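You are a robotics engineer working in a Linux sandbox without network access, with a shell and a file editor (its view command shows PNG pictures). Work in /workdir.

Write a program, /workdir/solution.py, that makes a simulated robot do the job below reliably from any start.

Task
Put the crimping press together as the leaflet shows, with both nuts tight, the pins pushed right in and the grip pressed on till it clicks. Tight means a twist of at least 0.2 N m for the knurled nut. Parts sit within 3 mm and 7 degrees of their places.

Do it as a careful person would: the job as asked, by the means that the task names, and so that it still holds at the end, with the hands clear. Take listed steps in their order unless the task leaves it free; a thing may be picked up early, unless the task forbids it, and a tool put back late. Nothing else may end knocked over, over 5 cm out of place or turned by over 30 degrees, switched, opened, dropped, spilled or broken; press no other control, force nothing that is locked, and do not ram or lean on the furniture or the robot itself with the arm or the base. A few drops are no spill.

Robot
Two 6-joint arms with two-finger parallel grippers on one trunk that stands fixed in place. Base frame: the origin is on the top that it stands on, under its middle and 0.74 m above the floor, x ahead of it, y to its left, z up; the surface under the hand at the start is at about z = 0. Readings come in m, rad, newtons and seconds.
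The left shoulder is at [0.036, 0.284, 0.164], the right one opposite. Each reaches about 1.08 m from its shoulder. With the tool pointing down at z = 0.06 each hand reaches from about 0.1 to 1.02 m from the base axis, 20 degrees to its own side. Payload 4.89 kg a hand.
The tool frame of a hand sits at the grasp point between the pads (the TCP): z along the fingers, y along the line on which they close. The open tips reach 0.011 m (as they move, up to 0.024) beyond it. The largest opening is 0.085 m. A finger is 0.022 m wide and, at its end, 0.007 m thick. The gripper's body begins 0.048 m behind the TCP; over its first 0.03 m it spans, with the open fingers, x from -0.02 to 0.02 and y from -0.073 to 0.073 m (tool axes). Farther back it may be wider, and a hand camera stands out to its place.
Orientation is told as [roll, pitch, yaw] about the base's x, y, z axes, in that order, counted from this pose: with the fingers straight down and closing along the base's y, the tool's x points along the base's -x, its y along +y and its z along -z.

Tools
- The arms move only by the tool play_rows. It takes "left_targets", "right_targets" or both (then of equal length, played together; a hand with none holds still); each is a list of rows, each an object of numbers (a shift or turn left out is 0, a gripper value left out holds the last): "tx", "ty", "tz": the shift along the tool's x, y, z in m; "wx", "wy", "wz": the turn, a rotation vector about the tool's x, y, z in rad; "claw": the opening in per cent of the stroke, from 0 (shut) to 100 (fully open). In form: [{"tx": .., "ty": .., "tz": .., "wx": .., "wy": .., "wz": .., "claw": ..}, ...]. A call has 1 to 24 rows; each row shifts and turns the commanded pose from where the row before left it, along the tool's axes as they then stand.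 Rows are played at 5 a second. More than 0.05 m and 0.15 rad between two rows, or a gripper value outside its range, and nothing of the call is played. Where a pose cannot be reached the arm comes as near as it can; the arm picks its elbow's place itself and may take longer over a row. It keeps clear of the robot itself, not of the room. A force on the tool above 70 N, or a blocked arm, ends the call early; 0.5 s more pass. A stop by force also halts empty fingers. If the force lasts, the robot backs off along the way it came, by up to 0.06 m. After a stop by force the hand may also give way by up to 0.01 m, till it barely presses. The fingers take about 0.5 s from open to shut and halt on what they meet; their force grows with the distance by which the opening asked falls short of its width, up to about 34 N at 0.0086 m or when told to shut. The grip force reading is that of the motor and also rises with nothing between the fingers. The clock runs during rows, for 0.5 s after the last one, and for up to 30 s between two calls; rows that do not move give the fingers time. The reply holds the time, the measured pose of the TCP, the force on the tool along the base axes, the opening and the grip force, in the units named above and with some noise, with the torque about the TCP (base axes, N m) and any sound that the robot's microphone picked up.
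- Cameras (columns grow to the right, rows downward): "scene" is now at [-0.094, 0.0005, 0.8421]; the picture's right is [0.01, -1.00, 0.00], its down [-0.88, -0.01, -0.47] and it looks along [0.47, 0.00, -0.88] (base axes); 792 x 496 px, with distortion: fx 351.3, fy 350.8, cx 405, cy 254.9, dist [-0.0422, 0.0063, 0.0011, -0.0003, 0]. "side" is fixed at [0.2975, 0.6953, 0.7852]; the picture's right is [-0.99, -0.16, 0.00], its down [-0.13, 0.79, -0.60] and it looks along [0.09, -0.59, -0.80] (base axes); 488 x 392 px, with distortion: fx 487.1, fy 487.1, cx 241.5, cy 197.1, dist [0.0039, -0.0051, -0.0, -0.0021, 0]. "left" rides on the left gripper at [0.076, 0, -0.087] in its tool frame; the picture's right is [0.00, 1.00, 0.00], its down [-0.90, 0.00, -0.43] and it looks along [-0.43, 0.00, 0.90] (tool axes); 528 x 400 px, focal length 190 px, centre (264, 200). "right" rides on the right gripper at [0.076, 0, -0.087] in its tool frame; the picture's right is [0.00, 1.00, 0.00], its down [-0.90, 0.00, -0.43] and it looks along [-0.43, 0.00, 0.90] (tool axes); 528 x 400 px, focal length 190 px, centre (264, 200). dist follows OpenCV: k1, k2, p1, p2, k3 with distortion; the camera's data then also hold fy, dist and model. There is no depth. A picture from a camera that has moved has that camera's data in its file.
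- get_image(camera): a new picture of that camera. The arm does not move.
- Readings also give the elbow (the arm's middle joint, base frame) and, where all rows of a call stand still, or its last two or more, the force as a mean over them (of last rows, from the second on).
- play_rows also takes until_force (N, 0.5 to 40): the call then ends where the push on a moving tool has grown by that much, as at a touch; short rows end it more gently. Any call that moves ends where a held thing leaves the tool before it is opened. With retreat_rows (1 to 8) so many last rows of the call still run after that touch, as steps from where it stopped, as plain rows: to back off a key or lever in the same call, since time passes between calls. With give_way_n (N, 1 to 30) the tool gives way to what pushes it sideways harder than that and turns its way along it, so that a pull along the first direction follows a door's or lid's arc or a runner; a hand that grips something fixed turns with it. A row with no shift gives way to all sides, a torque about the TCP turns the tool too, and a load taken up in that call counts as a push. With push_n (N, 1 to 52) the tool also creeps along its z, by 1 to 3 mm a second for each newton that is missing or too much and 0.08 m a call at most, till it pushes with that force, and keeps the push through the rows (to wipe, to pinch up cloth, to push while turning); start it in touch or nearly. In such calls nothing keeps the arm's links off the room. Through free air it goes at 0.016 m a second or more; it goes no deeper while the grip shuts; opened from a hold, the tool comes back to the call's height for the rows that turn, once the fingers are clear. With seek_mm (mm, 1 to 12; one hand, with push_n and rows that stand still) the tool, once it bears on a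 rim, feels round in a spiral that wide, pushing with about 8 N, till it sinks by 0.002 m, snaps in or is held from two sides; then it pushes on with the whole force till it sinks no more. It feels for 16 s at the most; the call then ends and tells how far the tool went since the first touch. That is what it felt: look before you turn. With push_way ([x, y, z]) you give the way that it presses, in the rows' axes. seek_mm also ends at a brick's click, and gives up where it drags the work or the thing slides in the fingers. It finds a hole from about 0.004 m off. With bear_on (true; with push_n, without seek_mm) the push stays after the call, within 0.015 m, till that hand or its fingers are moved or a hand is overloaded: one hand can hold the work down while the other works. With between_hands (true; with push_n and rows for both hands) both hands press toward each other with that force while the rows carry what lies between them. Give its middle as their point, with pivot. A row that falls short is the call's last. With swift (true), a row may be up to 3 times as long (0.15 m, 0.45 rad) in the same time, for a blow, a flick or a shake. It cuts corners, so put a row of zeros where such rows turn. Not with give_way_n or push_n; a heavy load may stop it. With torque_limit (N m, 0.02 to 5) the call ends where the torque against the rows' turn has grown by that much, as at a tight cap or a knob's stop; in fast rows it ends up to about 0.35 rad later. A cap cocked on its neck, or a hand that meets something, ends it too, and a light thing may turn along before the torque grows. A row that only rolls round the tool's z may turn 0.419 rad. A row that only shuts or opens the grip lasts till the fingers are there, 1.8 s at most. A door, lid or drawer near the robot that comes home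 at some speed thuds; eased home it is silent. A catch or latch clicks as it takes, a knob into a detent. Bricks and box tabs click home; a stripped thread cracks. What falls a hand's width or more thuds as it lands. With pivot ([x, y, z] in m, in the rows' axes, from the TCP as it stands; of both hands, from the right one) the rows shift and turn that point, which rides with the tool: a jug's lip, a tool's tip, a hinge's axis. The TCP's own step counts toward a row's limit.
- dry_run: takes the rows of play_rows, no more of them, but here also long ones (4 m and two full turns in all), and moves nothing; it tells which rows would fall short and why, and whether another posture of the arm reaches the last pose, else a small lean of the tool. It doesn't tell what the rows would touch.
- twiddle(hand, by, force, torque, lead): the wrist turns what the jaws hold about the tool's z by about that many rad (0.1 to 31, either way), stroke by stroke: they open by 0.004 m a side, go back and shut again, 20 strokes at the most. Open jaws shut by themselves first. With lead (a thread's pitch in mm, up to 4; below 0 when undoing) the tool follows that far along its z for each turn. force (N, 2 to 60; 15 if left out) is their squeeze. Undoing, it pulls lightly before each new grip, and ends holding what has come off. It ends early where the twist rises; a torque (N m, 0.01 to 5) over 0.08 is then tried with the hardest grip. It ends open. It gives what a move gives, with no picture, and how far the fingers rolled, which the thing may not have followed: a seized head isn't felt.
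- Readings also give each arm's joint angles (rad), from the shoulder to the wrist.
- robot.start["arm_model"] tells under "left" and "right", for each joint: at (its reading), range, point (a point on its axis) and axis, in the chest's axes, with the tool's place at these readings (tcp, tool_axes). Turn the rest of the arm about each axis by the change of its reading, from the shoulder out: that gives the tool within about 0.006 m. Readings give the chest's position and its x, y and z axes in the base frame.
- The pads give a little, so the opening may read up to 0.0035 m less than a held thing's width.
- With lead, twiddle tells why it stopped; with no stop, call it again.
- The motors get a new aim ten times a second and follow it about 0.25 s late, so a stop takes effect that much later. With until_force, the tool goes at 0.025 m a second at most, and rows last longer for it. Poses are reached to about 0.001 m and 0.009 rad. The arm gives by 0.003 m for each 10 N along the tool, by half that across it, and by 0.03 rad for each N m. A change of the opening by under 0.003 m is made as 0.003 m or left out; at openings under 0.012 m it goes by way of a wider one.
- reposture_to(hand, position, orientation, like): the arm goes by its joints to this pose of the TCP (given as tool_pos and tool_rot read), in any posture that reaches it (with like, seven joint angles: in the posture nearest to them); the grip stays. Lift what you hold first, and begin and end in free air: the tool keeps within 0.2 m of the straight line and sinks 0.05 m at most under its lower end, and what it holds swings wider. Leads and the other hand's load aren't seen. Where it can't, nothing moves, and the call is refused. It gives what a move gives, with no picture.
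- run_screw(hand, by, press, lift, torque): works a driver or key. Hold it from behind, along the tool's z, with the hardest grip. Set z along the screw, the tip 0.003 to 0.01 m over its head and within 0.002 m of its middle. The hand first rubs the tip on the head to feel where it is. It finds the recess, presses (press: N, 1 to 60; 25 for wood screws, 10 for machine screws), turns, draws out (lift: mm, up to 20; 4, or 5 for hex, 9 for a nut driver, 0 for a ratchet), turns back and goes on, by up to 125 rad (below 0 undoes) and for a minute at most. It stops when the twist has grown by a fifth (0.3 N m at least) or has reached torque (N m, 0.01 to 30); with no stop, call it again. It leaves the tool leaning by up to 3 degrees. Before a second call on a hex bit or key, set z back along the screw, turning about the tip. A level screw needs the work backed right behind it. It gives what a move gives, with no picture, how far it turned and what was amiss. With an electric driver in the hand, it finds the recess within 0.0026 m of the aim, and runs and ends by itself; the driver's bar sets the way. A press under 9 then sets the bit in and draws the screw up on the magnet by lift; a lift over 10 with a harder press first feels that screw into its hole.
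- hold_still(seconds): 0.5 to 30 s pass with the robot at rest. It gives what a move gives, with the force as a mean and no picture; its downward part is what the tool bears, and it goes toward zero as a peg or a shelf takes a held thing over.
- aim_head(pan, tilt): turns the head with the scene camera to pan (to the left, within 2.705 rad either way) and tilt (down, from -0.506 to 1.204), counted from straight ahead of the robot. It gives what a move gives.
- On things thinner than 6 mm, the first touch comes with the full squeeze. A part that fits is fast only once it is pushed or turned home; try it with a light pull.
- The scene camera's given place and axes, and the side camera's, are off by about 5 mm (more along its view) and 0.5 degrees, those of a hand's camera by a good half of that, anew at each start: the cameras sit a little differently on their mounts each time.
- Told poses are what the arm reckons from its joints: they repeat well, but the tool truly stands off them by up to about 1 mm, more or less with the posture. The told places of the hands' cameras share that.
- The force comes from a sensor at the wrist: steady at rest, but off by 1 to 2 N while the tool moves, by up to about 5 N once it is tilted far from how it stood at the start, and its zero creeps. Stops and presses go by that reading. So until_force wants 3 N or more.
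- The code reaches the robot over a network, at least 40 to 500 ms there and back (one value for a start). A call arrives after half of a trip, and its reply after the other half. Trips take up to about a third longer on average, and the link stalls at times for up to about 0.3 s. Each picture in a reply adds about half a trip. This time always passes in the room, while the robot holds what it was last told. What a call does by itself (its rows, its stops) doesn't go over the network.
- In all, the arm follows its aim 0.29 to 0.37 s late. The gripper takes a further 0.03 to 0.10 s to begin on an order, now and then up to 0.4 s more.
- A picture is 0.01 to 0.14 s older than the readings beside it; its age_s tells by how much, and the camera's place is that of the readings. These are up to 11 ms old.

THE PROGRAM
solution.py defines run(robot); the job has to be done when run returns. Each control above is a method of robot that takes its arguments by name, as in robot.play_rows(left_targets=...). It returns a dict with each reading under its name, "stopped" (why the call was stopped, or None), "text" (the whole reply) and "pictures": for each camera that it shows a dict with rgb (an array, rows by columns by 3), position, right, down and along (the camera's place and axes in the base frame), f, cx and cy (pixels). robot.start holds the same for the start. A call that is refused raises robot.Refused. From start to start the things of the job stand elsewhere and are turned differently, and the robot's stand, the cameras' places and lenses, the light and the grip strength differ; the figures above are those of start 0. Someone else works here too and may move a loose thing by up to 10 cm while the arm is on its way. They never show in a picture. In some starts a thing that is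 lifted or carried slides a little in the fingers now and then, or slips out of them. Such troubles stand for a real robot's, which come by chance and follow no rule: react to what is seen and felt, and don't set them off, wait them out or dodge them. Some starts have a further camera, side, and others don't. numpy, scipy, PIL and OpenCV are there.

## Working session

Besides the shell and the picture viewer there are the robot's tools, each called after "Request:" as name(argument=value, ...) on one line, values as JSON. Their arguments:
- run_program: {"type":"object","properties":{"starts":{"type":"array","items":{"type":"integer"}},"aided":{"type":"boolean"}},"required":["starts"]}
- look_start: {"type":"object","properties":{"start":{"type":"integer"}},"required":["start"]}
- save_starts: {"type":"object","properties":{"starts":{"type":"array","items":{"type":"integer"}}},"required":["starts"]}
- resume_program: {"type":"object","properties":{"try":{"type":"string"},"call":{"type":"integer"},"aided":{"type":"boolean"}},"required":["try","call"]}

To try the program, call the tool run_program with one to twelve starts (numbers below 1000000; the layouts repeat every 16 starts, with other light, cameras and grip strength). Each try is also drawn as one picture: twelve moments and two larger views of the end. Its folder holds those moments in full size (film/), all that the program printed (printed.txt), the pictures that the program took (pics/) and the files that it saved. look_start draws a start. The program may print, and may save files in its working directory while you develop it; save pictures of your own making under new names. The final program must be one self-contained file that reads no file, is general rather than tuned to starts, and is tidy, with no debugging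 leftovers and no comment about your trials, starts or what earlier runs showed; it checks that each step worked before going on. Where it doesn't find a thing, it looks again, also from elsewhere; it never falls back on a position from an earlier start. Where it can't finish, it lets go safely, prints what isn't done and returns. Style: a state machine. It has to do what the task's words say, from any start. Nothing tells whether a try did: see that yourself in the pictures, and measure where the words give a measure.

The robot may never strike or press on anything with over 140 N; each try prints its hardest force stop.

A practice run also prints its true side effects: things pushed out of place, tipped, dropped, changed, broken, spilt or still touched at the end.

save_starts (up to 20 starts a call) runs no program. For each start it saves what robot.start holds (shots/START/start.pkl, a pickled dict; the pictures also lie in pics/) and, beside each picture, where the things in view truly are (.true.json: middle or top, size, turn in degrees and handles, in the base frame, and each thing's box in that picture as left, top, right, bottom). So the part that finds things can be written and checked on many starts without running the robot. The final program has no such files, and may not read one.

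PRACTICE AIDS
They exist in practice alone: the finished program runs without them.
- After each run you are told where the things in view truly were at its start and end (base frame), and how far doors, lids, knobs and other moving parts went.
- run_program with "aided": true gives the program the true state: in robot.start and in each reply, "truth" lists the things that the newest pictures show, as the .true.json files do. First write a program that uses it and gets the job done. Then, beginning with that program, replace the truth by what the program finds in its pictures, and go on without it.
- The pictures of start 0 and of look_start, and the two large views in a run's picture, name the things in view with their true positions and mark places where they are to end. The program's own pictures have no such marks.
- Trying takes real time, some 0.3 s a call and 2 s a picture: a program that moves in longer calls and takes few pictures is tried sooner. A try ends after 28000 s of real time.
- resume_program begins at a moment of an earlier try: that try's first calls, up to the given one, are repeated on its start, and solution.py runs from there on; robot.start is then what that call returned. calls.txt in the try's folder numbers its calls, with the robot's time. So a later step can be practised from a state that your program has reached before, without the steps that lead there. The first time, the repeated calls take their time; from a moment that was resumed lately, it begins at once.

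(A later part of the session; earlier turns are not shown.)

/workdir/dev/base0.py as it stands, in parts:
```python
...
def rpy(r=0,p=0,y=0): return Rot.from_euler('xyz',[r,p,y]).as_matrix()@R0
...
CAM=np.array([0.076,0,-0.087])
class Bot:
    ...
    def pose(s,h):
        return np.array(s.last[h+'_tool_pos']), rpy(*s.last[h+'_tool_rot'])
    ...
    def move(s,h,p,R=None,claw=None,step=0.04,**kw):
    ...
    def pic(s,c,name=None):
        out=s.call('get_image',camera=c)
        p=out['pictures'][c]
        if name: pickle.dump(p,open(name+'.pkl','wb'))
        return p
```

View /workdir/tmp/leaf1.png

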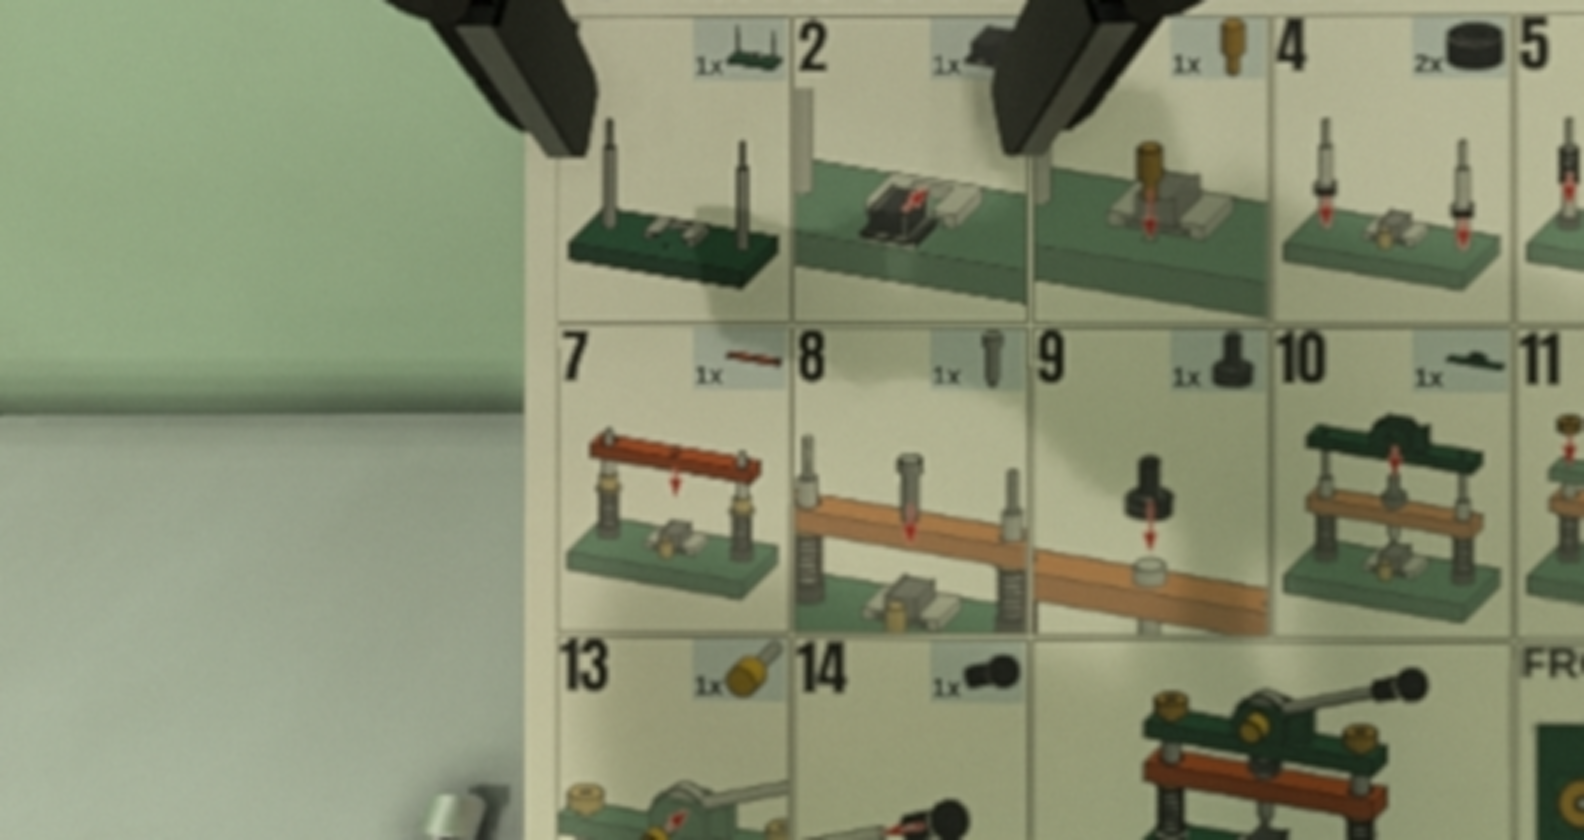

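View /workdir/tmp/leaf5.png

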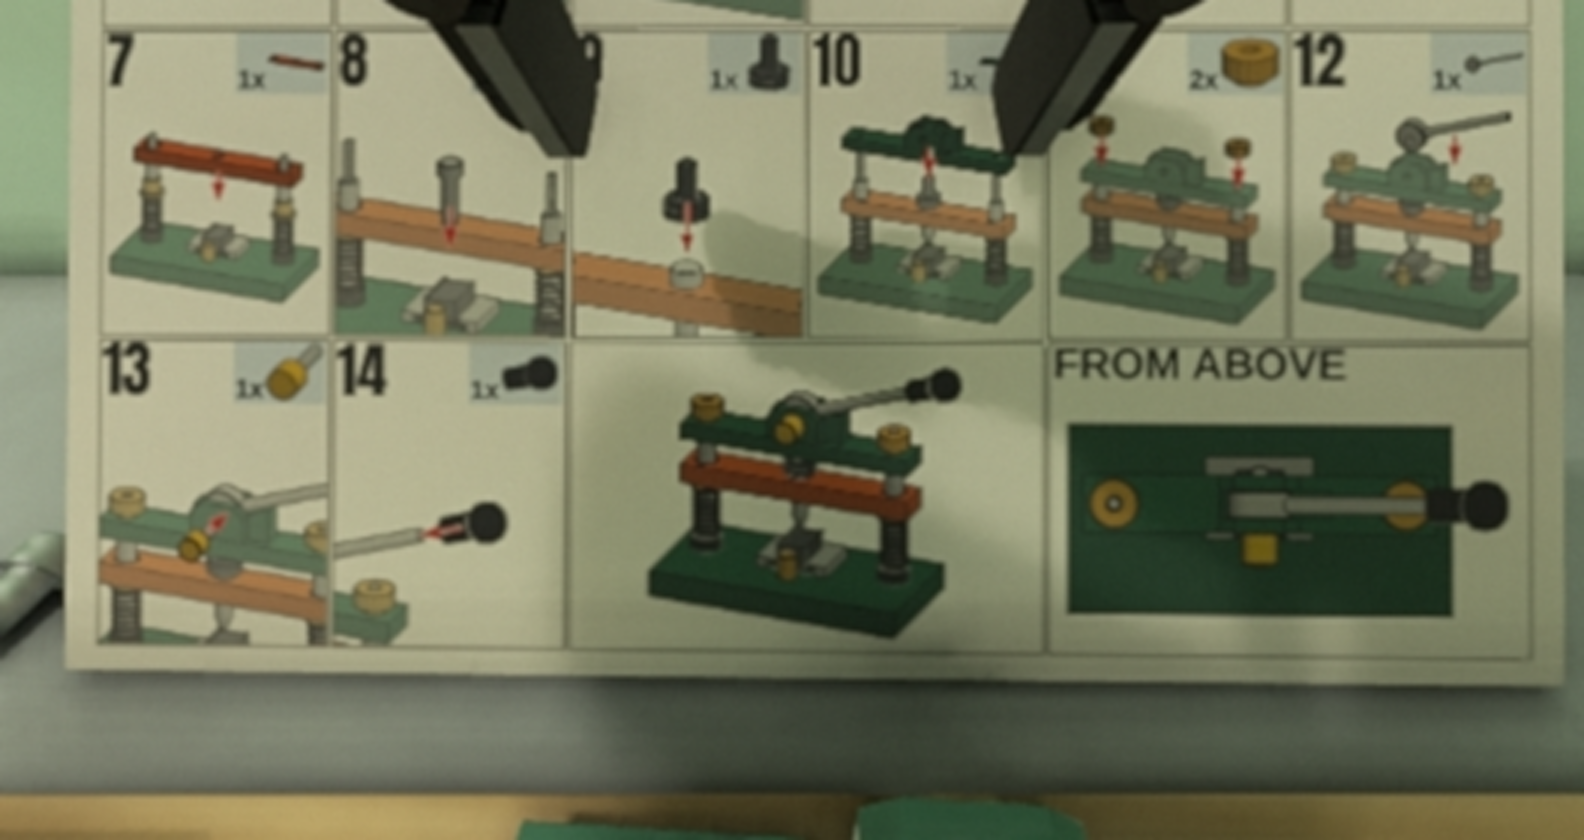

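```bash
cd /workdir; python3 -c "
import cv2,glob,numpy as np
fs=sorted(glob.glob('runs/002_start0/pics/*left.png'))
im=cv2.imread(fs[3])[::-1,::-1]
a=cv2.resize(im[120:240,0:400],None,fx=4,fy=4,interpolation=cv2.INTER_CUBIC)
im=cv2.imread(fs[8])[::-1,::-1]
b=cv2.resize(im[200:400,64:464],None,fx=4,fy=4,interpolation=cv2.INTER_CUBIC)
cv2.imwrite('tmp/a.png',np.vstack([a,b]))
"
```

```text
(no output)
```

View /workdir/tmp/a.png

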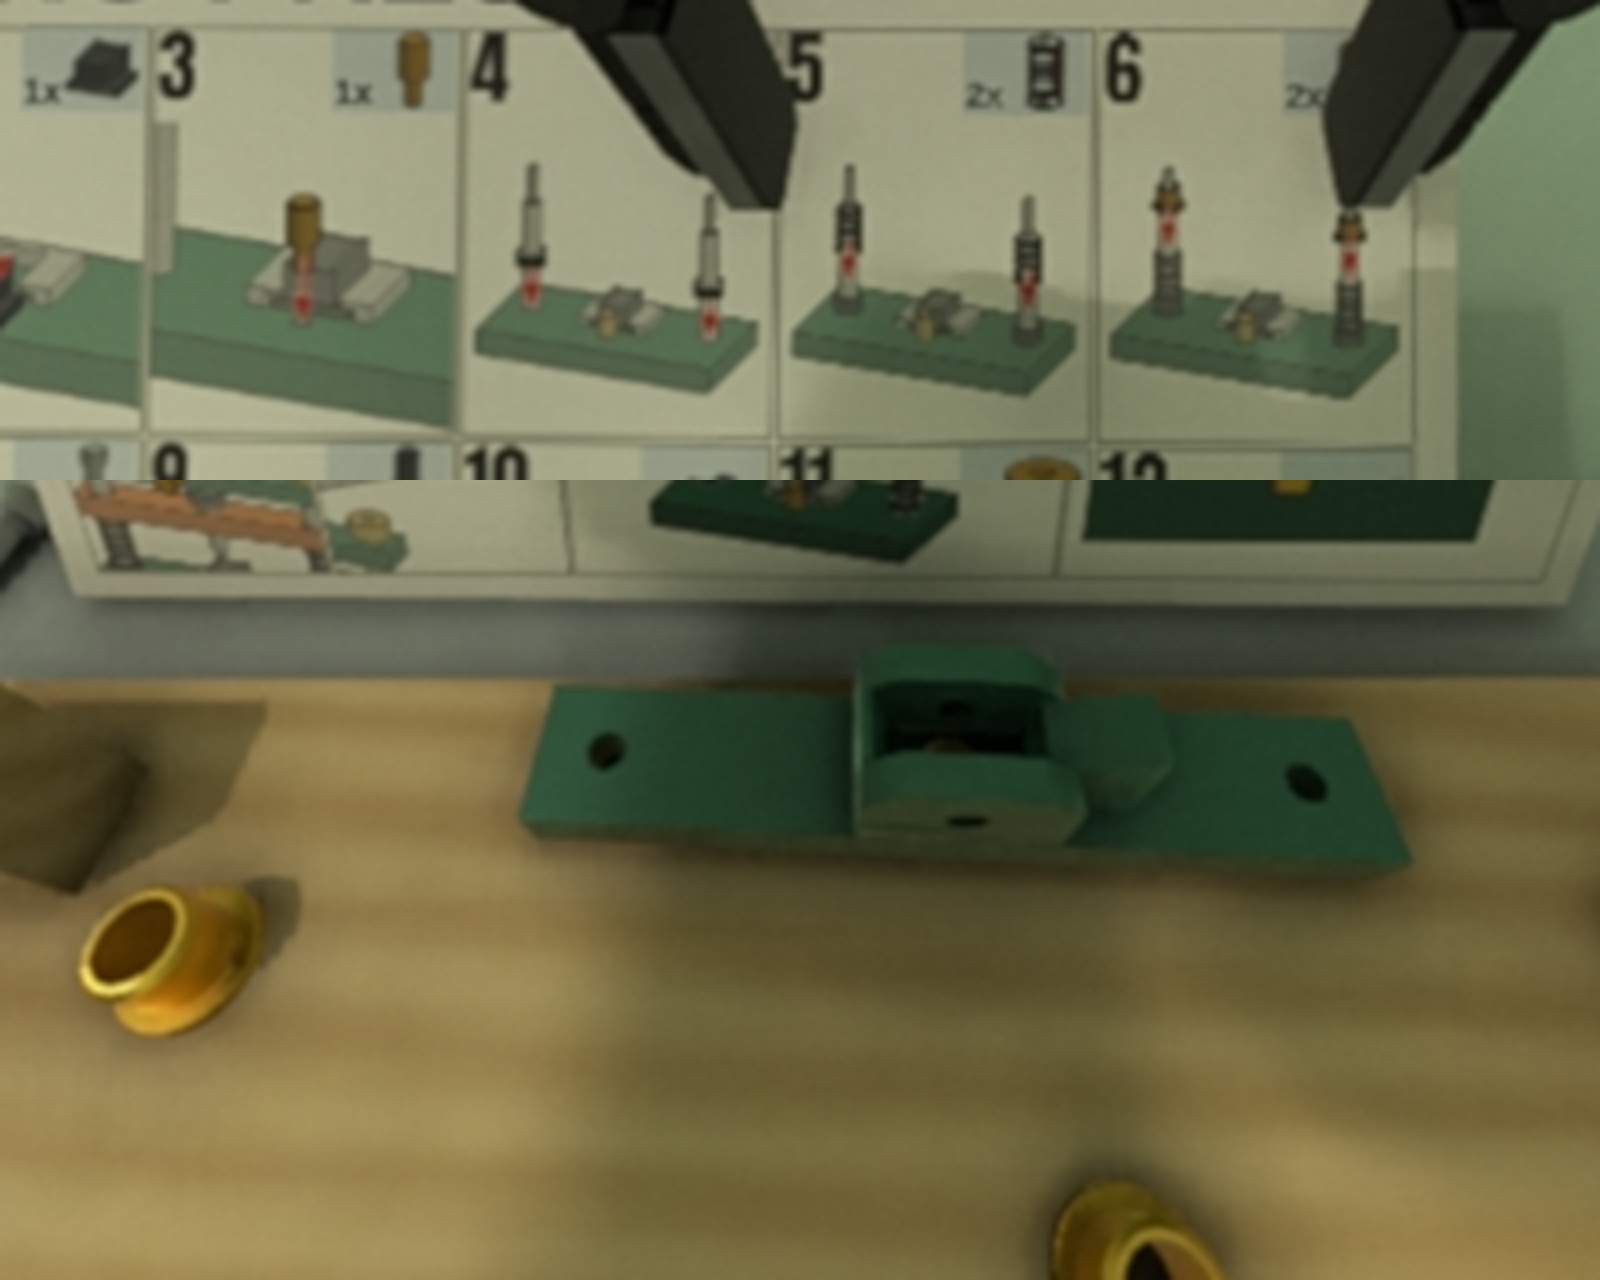

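```bash
cd /workdir; python3 -c "
import cv2,glob,numpy as np,pickle
rows=[]
for s in range(16):
    P=pickle.load(open(f'shots/{s}/start.pkl','rb'))['pictures']
    l=[]
    for c in ('left','right'):
        im=P[c]['rgb'][:,:,::-1].copy()
        g=cv2.cvtColor(im,cv2.COLOR_BGR2GRAY).astype(float)
        n=(g-cv2.GaussianBlur(g,(0,0),1.5))[345:395,220:300].std()
        gr=np.hypot(cv2.Sobel(g,-1,1,0),cv2.Sobel(g,-1,0,1))
        print(s,c,'noise %.2f'%n,'sharp %.2f'%(np.percentile(gr,99.5)/np.percentile(g,90)),'mean',im[:200].mean((0,1)).round(), {k:v for k,v in P[c].items() if k in('f','cx','cy','dist','fy')})
        x=im[:260,64:464].copy(); cv2.putText(x,f'{s}{c[0]}',(5,250),0,0.7,(0,0,255),2)
        l.append(x)
    rows.append(np.hstack(l))
cv2.imwrite('tmp/a.png',np.vstack([np.hstack(rows[i:i+2]) for i in range(0,10,2)]))
"
```

```text
0 left noise 0.61 sharp 2.30 mean [103. 140. 146.] {'f': 190.0, 'cx': 264.0, 'cy': 200.0}
0 right noise 1.52 sharp 2.69 mean [ 85. 119. 123.] {'f': 190.0, 'cx': 264.0, 'cy': 200.0}
1 left noise 8.32 sharp 3.90 mean [111. 143. 142.] {'f': 190.0, 'cx': 264.0, 'cy': 200.0}
1 right noise 1.13 sharp 2.87 mean [ 97. 131. 134.] {'f': 190.0, 'cx': 264.0, 'cy': 200.0}
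2 left noise 0.70 sharp 3.41 mean [ 90. 118. 129.] {'f': 190.0, 'cx': 264.0, 'cy': 200.0}
2 right noise 0.61 sharp 3.77 mean [ 93. 119. 122.] {'f': 190.0, 'cx': 264.0, 'cy': 200.0}
3 left noise 2.06 sharp 2.03 mean [ 95. 116. 112.] {'f': 190.0, 'cx': 264.0, 'cy': 200.0}
3 right noise 1.69 sharp 3.22 mean [114. 130. 114.] {'f': 190.0, 'cx': 264.0, 'cy': 200.0}
4 left noise 1.04 sharp 2.22 mean [116. 147. 152.] {'f': 190.0, 'cx': 264.0, 'cy': 200.0}
4 right noise 0.66 sharp 2.89 mean [110. 134. 131.] {'f': 190.0, 'cx': 264.0, 'cy': 200.0}
5 left noise 0.56 sharp 2.72 mean [111. 149. 156.] {'f': 190.0, 'cx': 264.0, 'cy': 200.0}
5 right noise 0.86 sharp 2.16 mean [132. 169. 169.] {'f': 190.0, 'cx': 264.0, 'cy': 200.0}
6 left noise 1.25 sharp 2.23 mean [104. 135. 137.] {'f': 190.0, 'cx': 264.0, 'cy': 200.0}
6 right noise 9.20 sharp 3.34 mean [ 98. 128. 128.] {'f': 190.0, 'cx': 264.0, 'cy': 200.0}
7 left noise 0.75 sharp 3.01 mean [109. 134. 134.] {'f': 190.0, 'cx': 264.0, 'cy': 200.0}
7 right noise 1.06 sharp 2.52 mean [111. 130. 122.] {'f': 190.0, 'cx': 264.0, 'cy': 200.0}
8 left noise 1.31 sharp 3.84 mean [ 92. 120. 125.] {'f': 190.0, 'cx': 264.0, 'cy': 200.0}
8 right noise 1.84 sharp 2.74 mean [ 94. 123. 122.] {'f': 190.0, 'cx': 264.0, 'cy': 200.0}
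9 left noise 0.93 sharp 2.17 mean [ 96. 127. 128.] {'f': 190.0, 'cx': 264.0, 'cy': 200.0}
9 right noise 0.56 sharp 2.41 mean [123. 163. 160.] {'f': 190.0, 'cx': 264.0, 'cy': 200.0}
10 left noise 2.25 sharp 2.83 mean [ 94. 122. 123.] {'f': 190.0, 'cx': 264.0, 'cy': 200.0}
10 right noise 2.12 sharp 2.40 mean [109. 137. 132.] {'f': 190.0, 'cx': 264.0, 'cy': 200.0}
11 left noise 1.94 sharp 2.98 mean [ 99. 126. 126.] {'f': 190.0, 'cx': 264.0, 'cy': 200.0}
11 right noise 0.83 sharp 3.26 mean [126. 149. 139.] {'f': 190.0, 'cx': 264.0, 'cy': 200.0}
12 left noise 9.79 sharp 3.25 mean [116. 142. 146.] {'f': 190.0, 'cx': 264.0, 'cy': 200.0}
12 right noise 2.12 sharp 2.15 mean [117. 138. 130.] {'f': 190.0, 'cx': 264.0, 'cy': 200.0}
13 left noise 3.07 sharp 3.19 mean [101. 123. 125.] {'f': 190.0, 'cx': 264.0, 'cy': 200.0}
13 right noise 0.82 sharp 3.70 mean [58. 76. 78.] {'f': 190.0, 'cx': 264.0, 'cy': 200.0}
14 left noise 0.68 sharp 2.86 mean [145. 179. 181.] {'f': 190.0, 'cx': 264.0, 'cy': 200.0}
14 right noise 0.82 sharp 3.34 mean [111. 135. 126.] {'f': 190.0, 'cx': 264.0, 'cy': 200.0}
15 left noise 0.60 sharp 3.79 mean [ 91. 121. 124.] {'f': 190.0, 'cx': 264.0, 'cy': 200.0}
15 right noise 1.01 sharp 2.78 mean [ 91. 122. 125.] {'f': 190.0, 'cx': 264.0, 'cy': 200.0}
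```

View /workdir/tmp/a.png

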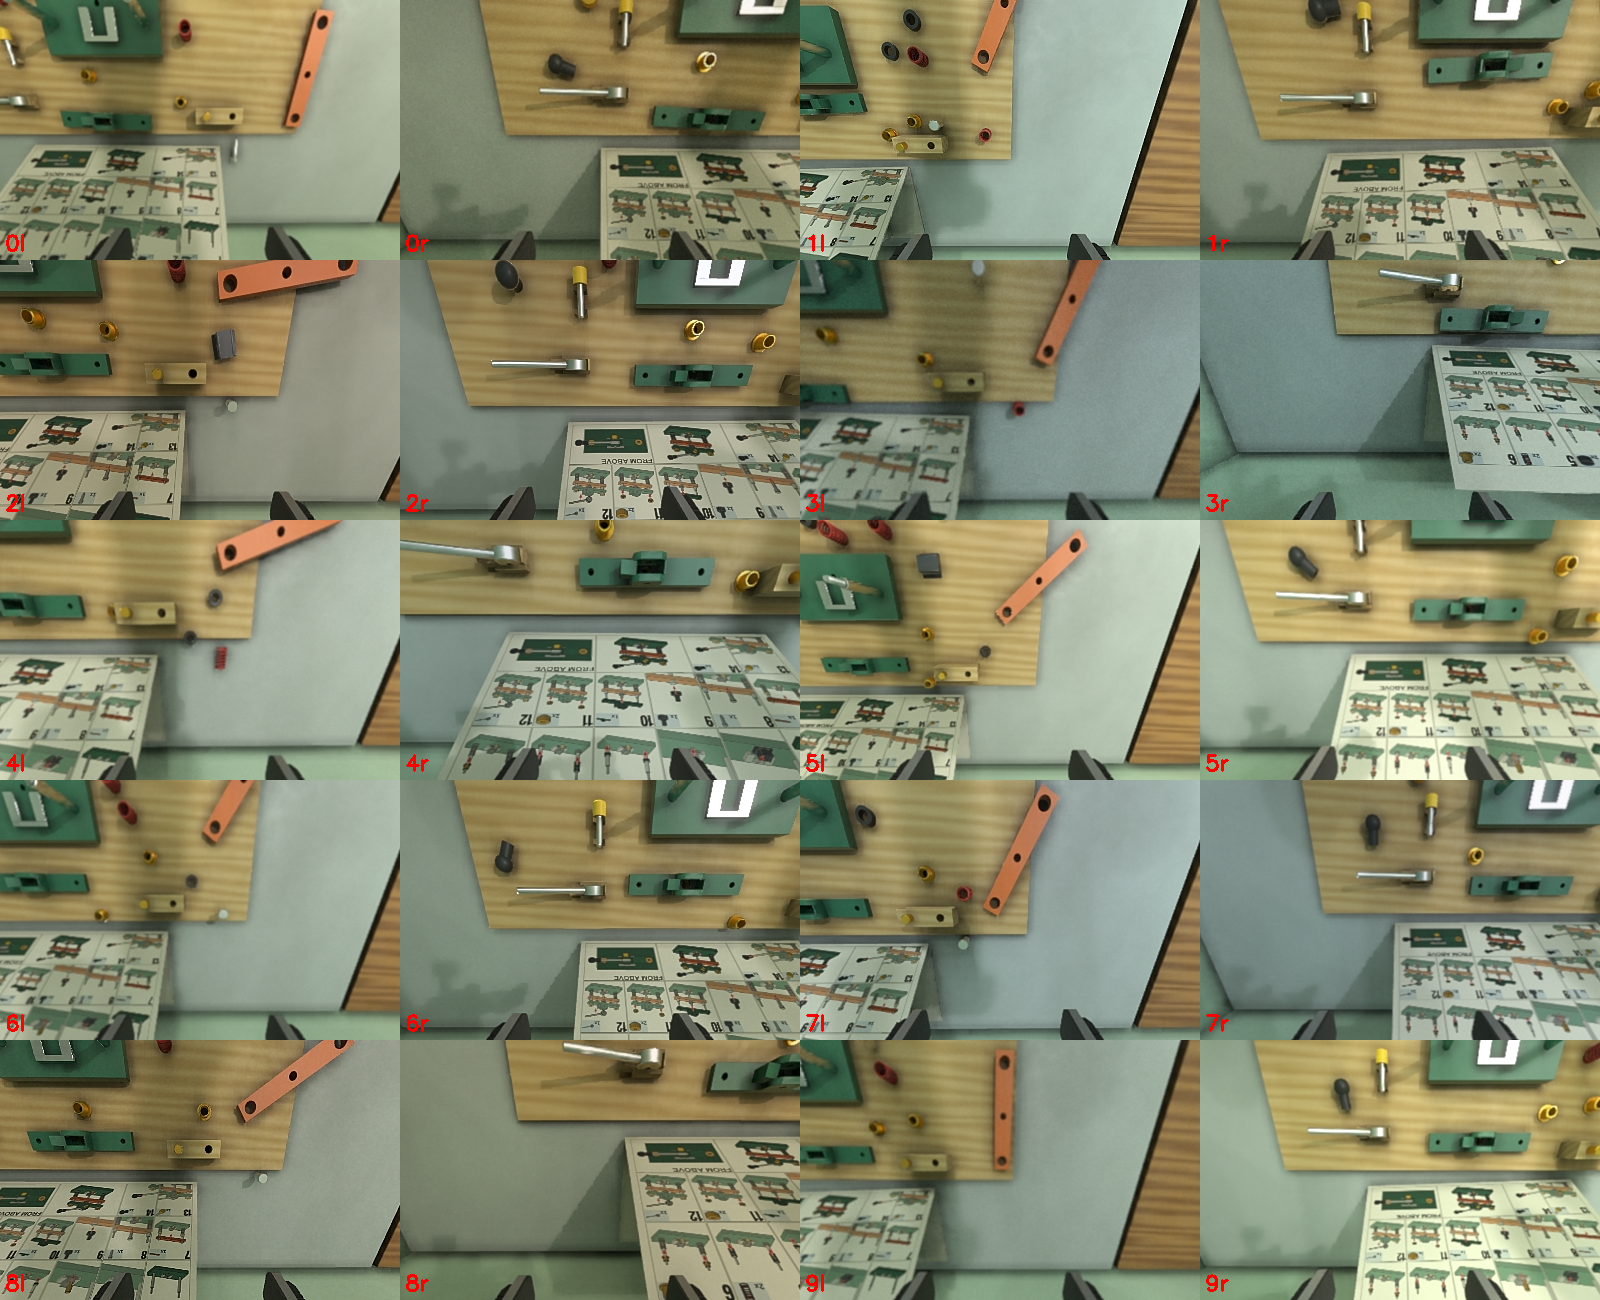

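```bash
cd /workdir; cat > dev/e2.py <<'EOF'
def run(robot):
    b=Bot(robot)
    import io,contextlib
    def view(h,name,t,az,th,al,dist,hi=0.23):
        az,th,al=np.radians([az,th,al])
        R=rpy(0,-th,az)
        c=np.array(t)/1000-dist*np.array([np.sin(al)*np.cos(az),np.sin(al)*np.sin(az),-np.cos(al)])
        p=c-R@CAM
        with contextlib.redirect_stdout(io.StringIO()):
            p0,_=b.pose(h)
            b.move(h,[p0[0],p0[1],max(hi,p0[2])])
            b.move(h,[p[0],p[1],max(hi,p[2])],R)
            o=b.move(h,p,R,step=0.025)
        print(name,np.round(p,3),np.round(b.pose(h)[0]-p,4),o['stopped'])
        b.pic(h,'v_'+name)
    b.move('right',[0.40,-0.50,0.35])
    L='left'
    view(L,'base_top',(305,-65,30),0,0,0,0.215)
    view(L,'base_front',(310,-65,35),0,30,40,0.085)
    view(L,'base_front2',(310,-65,35),0,45,62,0.10)
    view(L,'base_side',(310,-20,60),-80,45,65,0.16)
    view(L,'post',(310,10,80),-10,60,80,0.11)
    view(L,'die_top',(423,214,20),0,0,0,0.14)
    view(L,'die_a',(423,214,20),11,48,55,0.09)
    view(L,'die_b',(423,214,20),101,48,55,0.09)
    view(L,'spring',(336,145,29),45,48,55,0.09)
    view(L,'seat',(242,179,15),45,40,45,0.08)
    view(L,'seat_top',(242,179,15),0,0,0,0.12)
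    view(L,'bush',(404,35,19),30,48,45,0.095)
    view(L,'punch',(512,228,25),80,50,55,0.11)
    view(L,'diepin',(463,115,57),60,48,60,0.09)
    view(L,'ram_top',(340,292,17),0,0,0,0.14)
    view(L,'ram_a',(340,292,17),8,48,55,0.1)
    b.move(L,b.pose(L)[0]+[0,0,0.15]); b.move(L,[0.40,0.45,0.35],rpy())
    L='right'
    view(L,'head_top',(450,-65,29),0,0,-10,0.16)
    view(L,'head_a',(450,-65,29),0,20,40,0.12)
    view(L,'head_b',(450,-65,29),85,45,45,0.13)
    view(L,'lever_a',(435,-280,40),0,48,60,0.11)
    view(L,'lever_top',(435,-280,40),0,0,0,0.16)
    view(L,'pin_a',(350,-240,25),-80,48,55,0.10)
    view(L,'pin_top',(350,-240,25),0,0,0,0.13)
    view(L,'grip_top',(335,-335,20),0,0,0,0.13)
    view(L,'grip_a',(335,-335,20),-100,48,55,0.09)
    view(L,'grip_b',(335,-335,20),-170,48,55,0.09)
    view(L,'nut',(283,-276,17),-40,45,45,0.08)
    view(L,'cap',(144,-327,16),-120,30,45,0.10)
    b.move(L,b.pose(L)[0]+[0,0,0.15])
EOF
cat dev/base0.py dev/e2.py > solution.py
```

```text
(no output)
```

Request:
run_program(starts=[2])

```text
start 2: the program ran to its end; ended at 188 s after 116 calls; force stops 1, the hardest at 116 N; side effects: none; picture: runs/003_start2/film.png
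truly, at the start (base frame, m): anvil die middle [0.423, 0.214, 0.02], turned 101.0 degrees; die pin middle [0.463, 0.115, 0.057], turned -90.0 degrees; spring seat middle [0.203, 0.08, 0.011], turned -19.0 degrees; return spring middle [0.308, -0.201, 0.029], turned 129.0 degrees; guide bush middle [0.388, -0.073, 0.019], turned -88.0 degrees; spring seat middle [0.242, 0.179, 0.015], turned -24.0 degrees; return spring middle [0.336, 0.145, 0.029], turned -136.0 degrees; guide bush middle [0.404, 0.035, 0.019], turned -148.0 degrees; ram plate middle [0.34, 0.292, 0.017], turned -82.0 degrees; crimping punch middle [0.512, 0.228, 0.025], turned 136.0 degrees; thrust cap middle [0.144, -0.327, 0.016], turned -180.0 degrees; press head middle [0.45, -0.065, 0.029], turned -90.0 degrees; cam lever middle [0.435, -0.297, 0.047], turned -90.0 degrees; pivot pin middle [0.35, -0.24, 0.025], turned -90.0 degrees; knurled nut middle [0.23, -0.104, 0.017], turned -41.0 degrees; knurled nut middle [0.283, -0.276, 0.017], turned 134.0 degrees
truly, at the end (base frame, m): anvil die middle [0.423, 0.214, 0.02], turned 101.0 degrees; die pin middle [0.463, 0.115, 0.057], turned -90.0 degrees; spring seat middle [0.203, 0.08, 0.011], turned -18.0 degrees; return spring middle [0.308, -0.201, 0.029], turned 129.0 degrees; guide bush middle [0.388, -0.073, 0.019], turned -88.0 degrees; spring seat middle [0.242, 0.179, 0.015], turned -24.0 degrees; return spring middle [0.338, 0.148, 0.029], turned -136.0 degrees; guide bush middle [0.404, 0.035, 0.019], turned -148.0 degrees; ram plate middle [0.34, 0.292, 0.017], turned -82.0 degrees; crimping punch middle [0.512, 0.228, 0.025], turned 136.0 degrees; thrust cap middle [0.144, -0.327, 0.016], turned -180.0 degrees; press head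 middle [0.45, -0.065, 0.029], turned -90.0 degrees; cam lever middle [0.435, -0.296, 0.047], turned -90.0 degrees; pivot pin middle [0.346, -0.24, 0.027], turned -90.0 degrees; knurled nut middle [0.23, -0.104, 0.017], turned -41.0 degrees; knurled nut middle [0.283, -0.276, 0.017], turned 134.0 degrees
right err mm [-0.9  0.6  0.7] mrad [ 1. -6. -1.] clock 2.6 []
base_top [ 0.381 -0.065  0.158] [-0.0003 -0.0003  0.0001] None
base_front [ 0.365 -0.065  0.063] [ 0.0031 -0.0005  0.0067] None
base_front2 [ 0.337 -0.065  0.074] [-0.0034 -0.0003  0.0187] None
base_side [0.305 0.009 0.12 ] [-0.0007  0.0002  0.0004] None
post [0.315 0.009 0.121] [ 0.0005  0.0003 -0.0002] None
die_top [0.499 0.214 0.073] [ 0.0009 -0.0001 -0.0002] None
die_a [0.464 0.222 0.07 ] [-0.0002  0.      0.0006] None
die_b [0.415 0.255 0.07 ] [-0.     -0.0004  0.    ] None
spring [0.366 0.175 0.079] [-0.0003 -0.0005 -0.0003] None
seat [0.283 0.22  0.054] [-0.0002  0.0005  0.0006] None
seat_top [0.318 0.179 0.048] [ 0.0016 -0.0011  0.0062] None
bush [0.446 0.059 0.084] [0.0003 0.0004 0.0002] None
punch [0.516 0.253 0.09 ] [-0.      0.0001  0.0001] None
diepin [0.482 0.148 0.1  ] [0.0004 0.0011 0.    ] None
ram_top [0.416 0.292 0.07 ] [-0.0002  0.0014 -0.    ] None
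ram_a [0.373 0.297 0.073] [ 0.0003 -0.0002  0.1322] None
left err mm [ 0.1  0.1 -0.7] mrad [-0.3  2.   0. ] clock 102.4 []
left err mm [-0.2 -0.3  0.9] mrad [-5. -2.  2.] clock 104.6 []
head_top [ 0.554 -0.065  0.1  ] [-0.0001 -0.0009 -0.0002] None
head_a [ 0.474 -0.065  0.065] [-0.0002 -0.0006  0.    ] None
head_b [ 0.452 -0.042  0.113] [-0.0002  0.0009 -0.0001] None
lever_a [ 0.455 -0.28   0.093] [-0.0005  0.0003 -0.0002] None
lever_top [ 0.511 -0.28   0.113] [ 0.     -0.0003 -0.0004] None
pin_a [ 0.356 -0.273  0.081] [0.0003 0.0035 0.0472] stopped in row 7 (right hand): the force on the tool passed its limit at 116 N (the readings are from after the stop); the commanded pose is now the measured one
pin_top [ 0.426 -0.24   0.068] [-0.0004  0.0001 -0.0009] None
grip_top [ 0.411 -0.335  0.063] [ 0.0016 -0.0012  0.0001] None
grip_a [ 0.328 -0.376  0.07 ] [-0.0004  0.     -0.0002] None
grip_b [ 0.294 -0.342  0.07 ] [-0.0005 -0.0003 -0.0006] None
nut [ 0.328 -0.314  0.066] [0.0003 0.0006 0.0438] None
cap [ 0.125 -0.36   0.049] [0.0277 0.0064 0.1796] None
right err mm [-0.3 -0.6 -0.4] mrad [ 2.5 -1.8  0.5] clock 188.2 []
```

```bash
cd /workdir; cat > tmp/vw.py <<'EOF'
import pickle,cv2,numpy as np,sys
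sys.path.insert(0,'/workdir/tmp')
def proj(p,X):
    d=np.atleast_2d(X)-p['position']
    z=d@p['along']
    return np.stack([p['cx']+p['f']*(d@p['right'])/z,p['cy']+p['f']*(d@p['down'])/z],-1)
def crop(p,X,w,h,k,gamma=0.75):
    u,v=proj(p,np.array(X)/1000)[0]
    M=np.array([[-k,0,k*u+w/2],[0,-k,k*v+h/2]])
    im=cv2.warpAffine(p['rgb'][:,:,::-1],M,(w,h),flags=cv2.INTER_CUBIC)
    return (255*(im/255.)**gamma).astype(np.uint8)
def sheet(d,items,cols,w,h,out):
    ims=[]
    for n,X,k in items:
        p=pickle.load(open(f'{d}/{n}.pkl','rb'))
        im=crop(p,X,w,h,k); cv2.putText(im,n,(4,16),0,0.55,(255,0,255),1); ims.append(im)
    while len(ims)%cols: ims.append(ims[0]*0)
    cv2.imwrite(out,np.vstack([np.hstack(ims[i:i+cols]) for i in range(0,len(ims),cols)]))
EOF
python3 -c "
import sys; sys.path.insert(0,'tmp')
from vw import *
d='runs/003_start2'
sheet(d,[('v_base_top',(305,-65,30),3),('v_base_front',(310,-65,35),4),('v_base_front2',(310,-65,35),4),('v_base_side',(310,-20,60),3),('v_post',(310,10,90),3),('v_head_b',(450,-65,29),3)],2,800,450,'tmp/a.png')
sheet(d,[('v_die_top',(423,214,20),4),('v_die_a',(423,214,20),3),('v_die_b',(423,214,20),3),('v_spring',(336,145,29),3),('v_seat',(242,179,15),4),('v_seat_top',(242,179,15),5),('v_bush',(404,35,19),4),('v_punch',(512,228,25),4),('v_diepin',(463,115,57),4),('v_ram_top',(340,292,17),1.4),('v_nut',(283,-276,17),5),('v_cap',(144,-327,16),7)],4,400,400,'tmp/b.png')
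sheet(d,[('v_head_top',(450,-65,29),3),('v_head_a',(450,-65,29),2.5),('v_lever_a',(435,-297,47),3),('v_lever_top',(435,-297,47),3),('v_pin_a',(350,-240,25),5),('v_pin_top',(350,-240,25),4),('v_grip_a',(335,-335,20),4),('v_grip_b',(335,-335,20),4)],2,800,350,'tmp/c.png')
"
```

```text
(no output)
```

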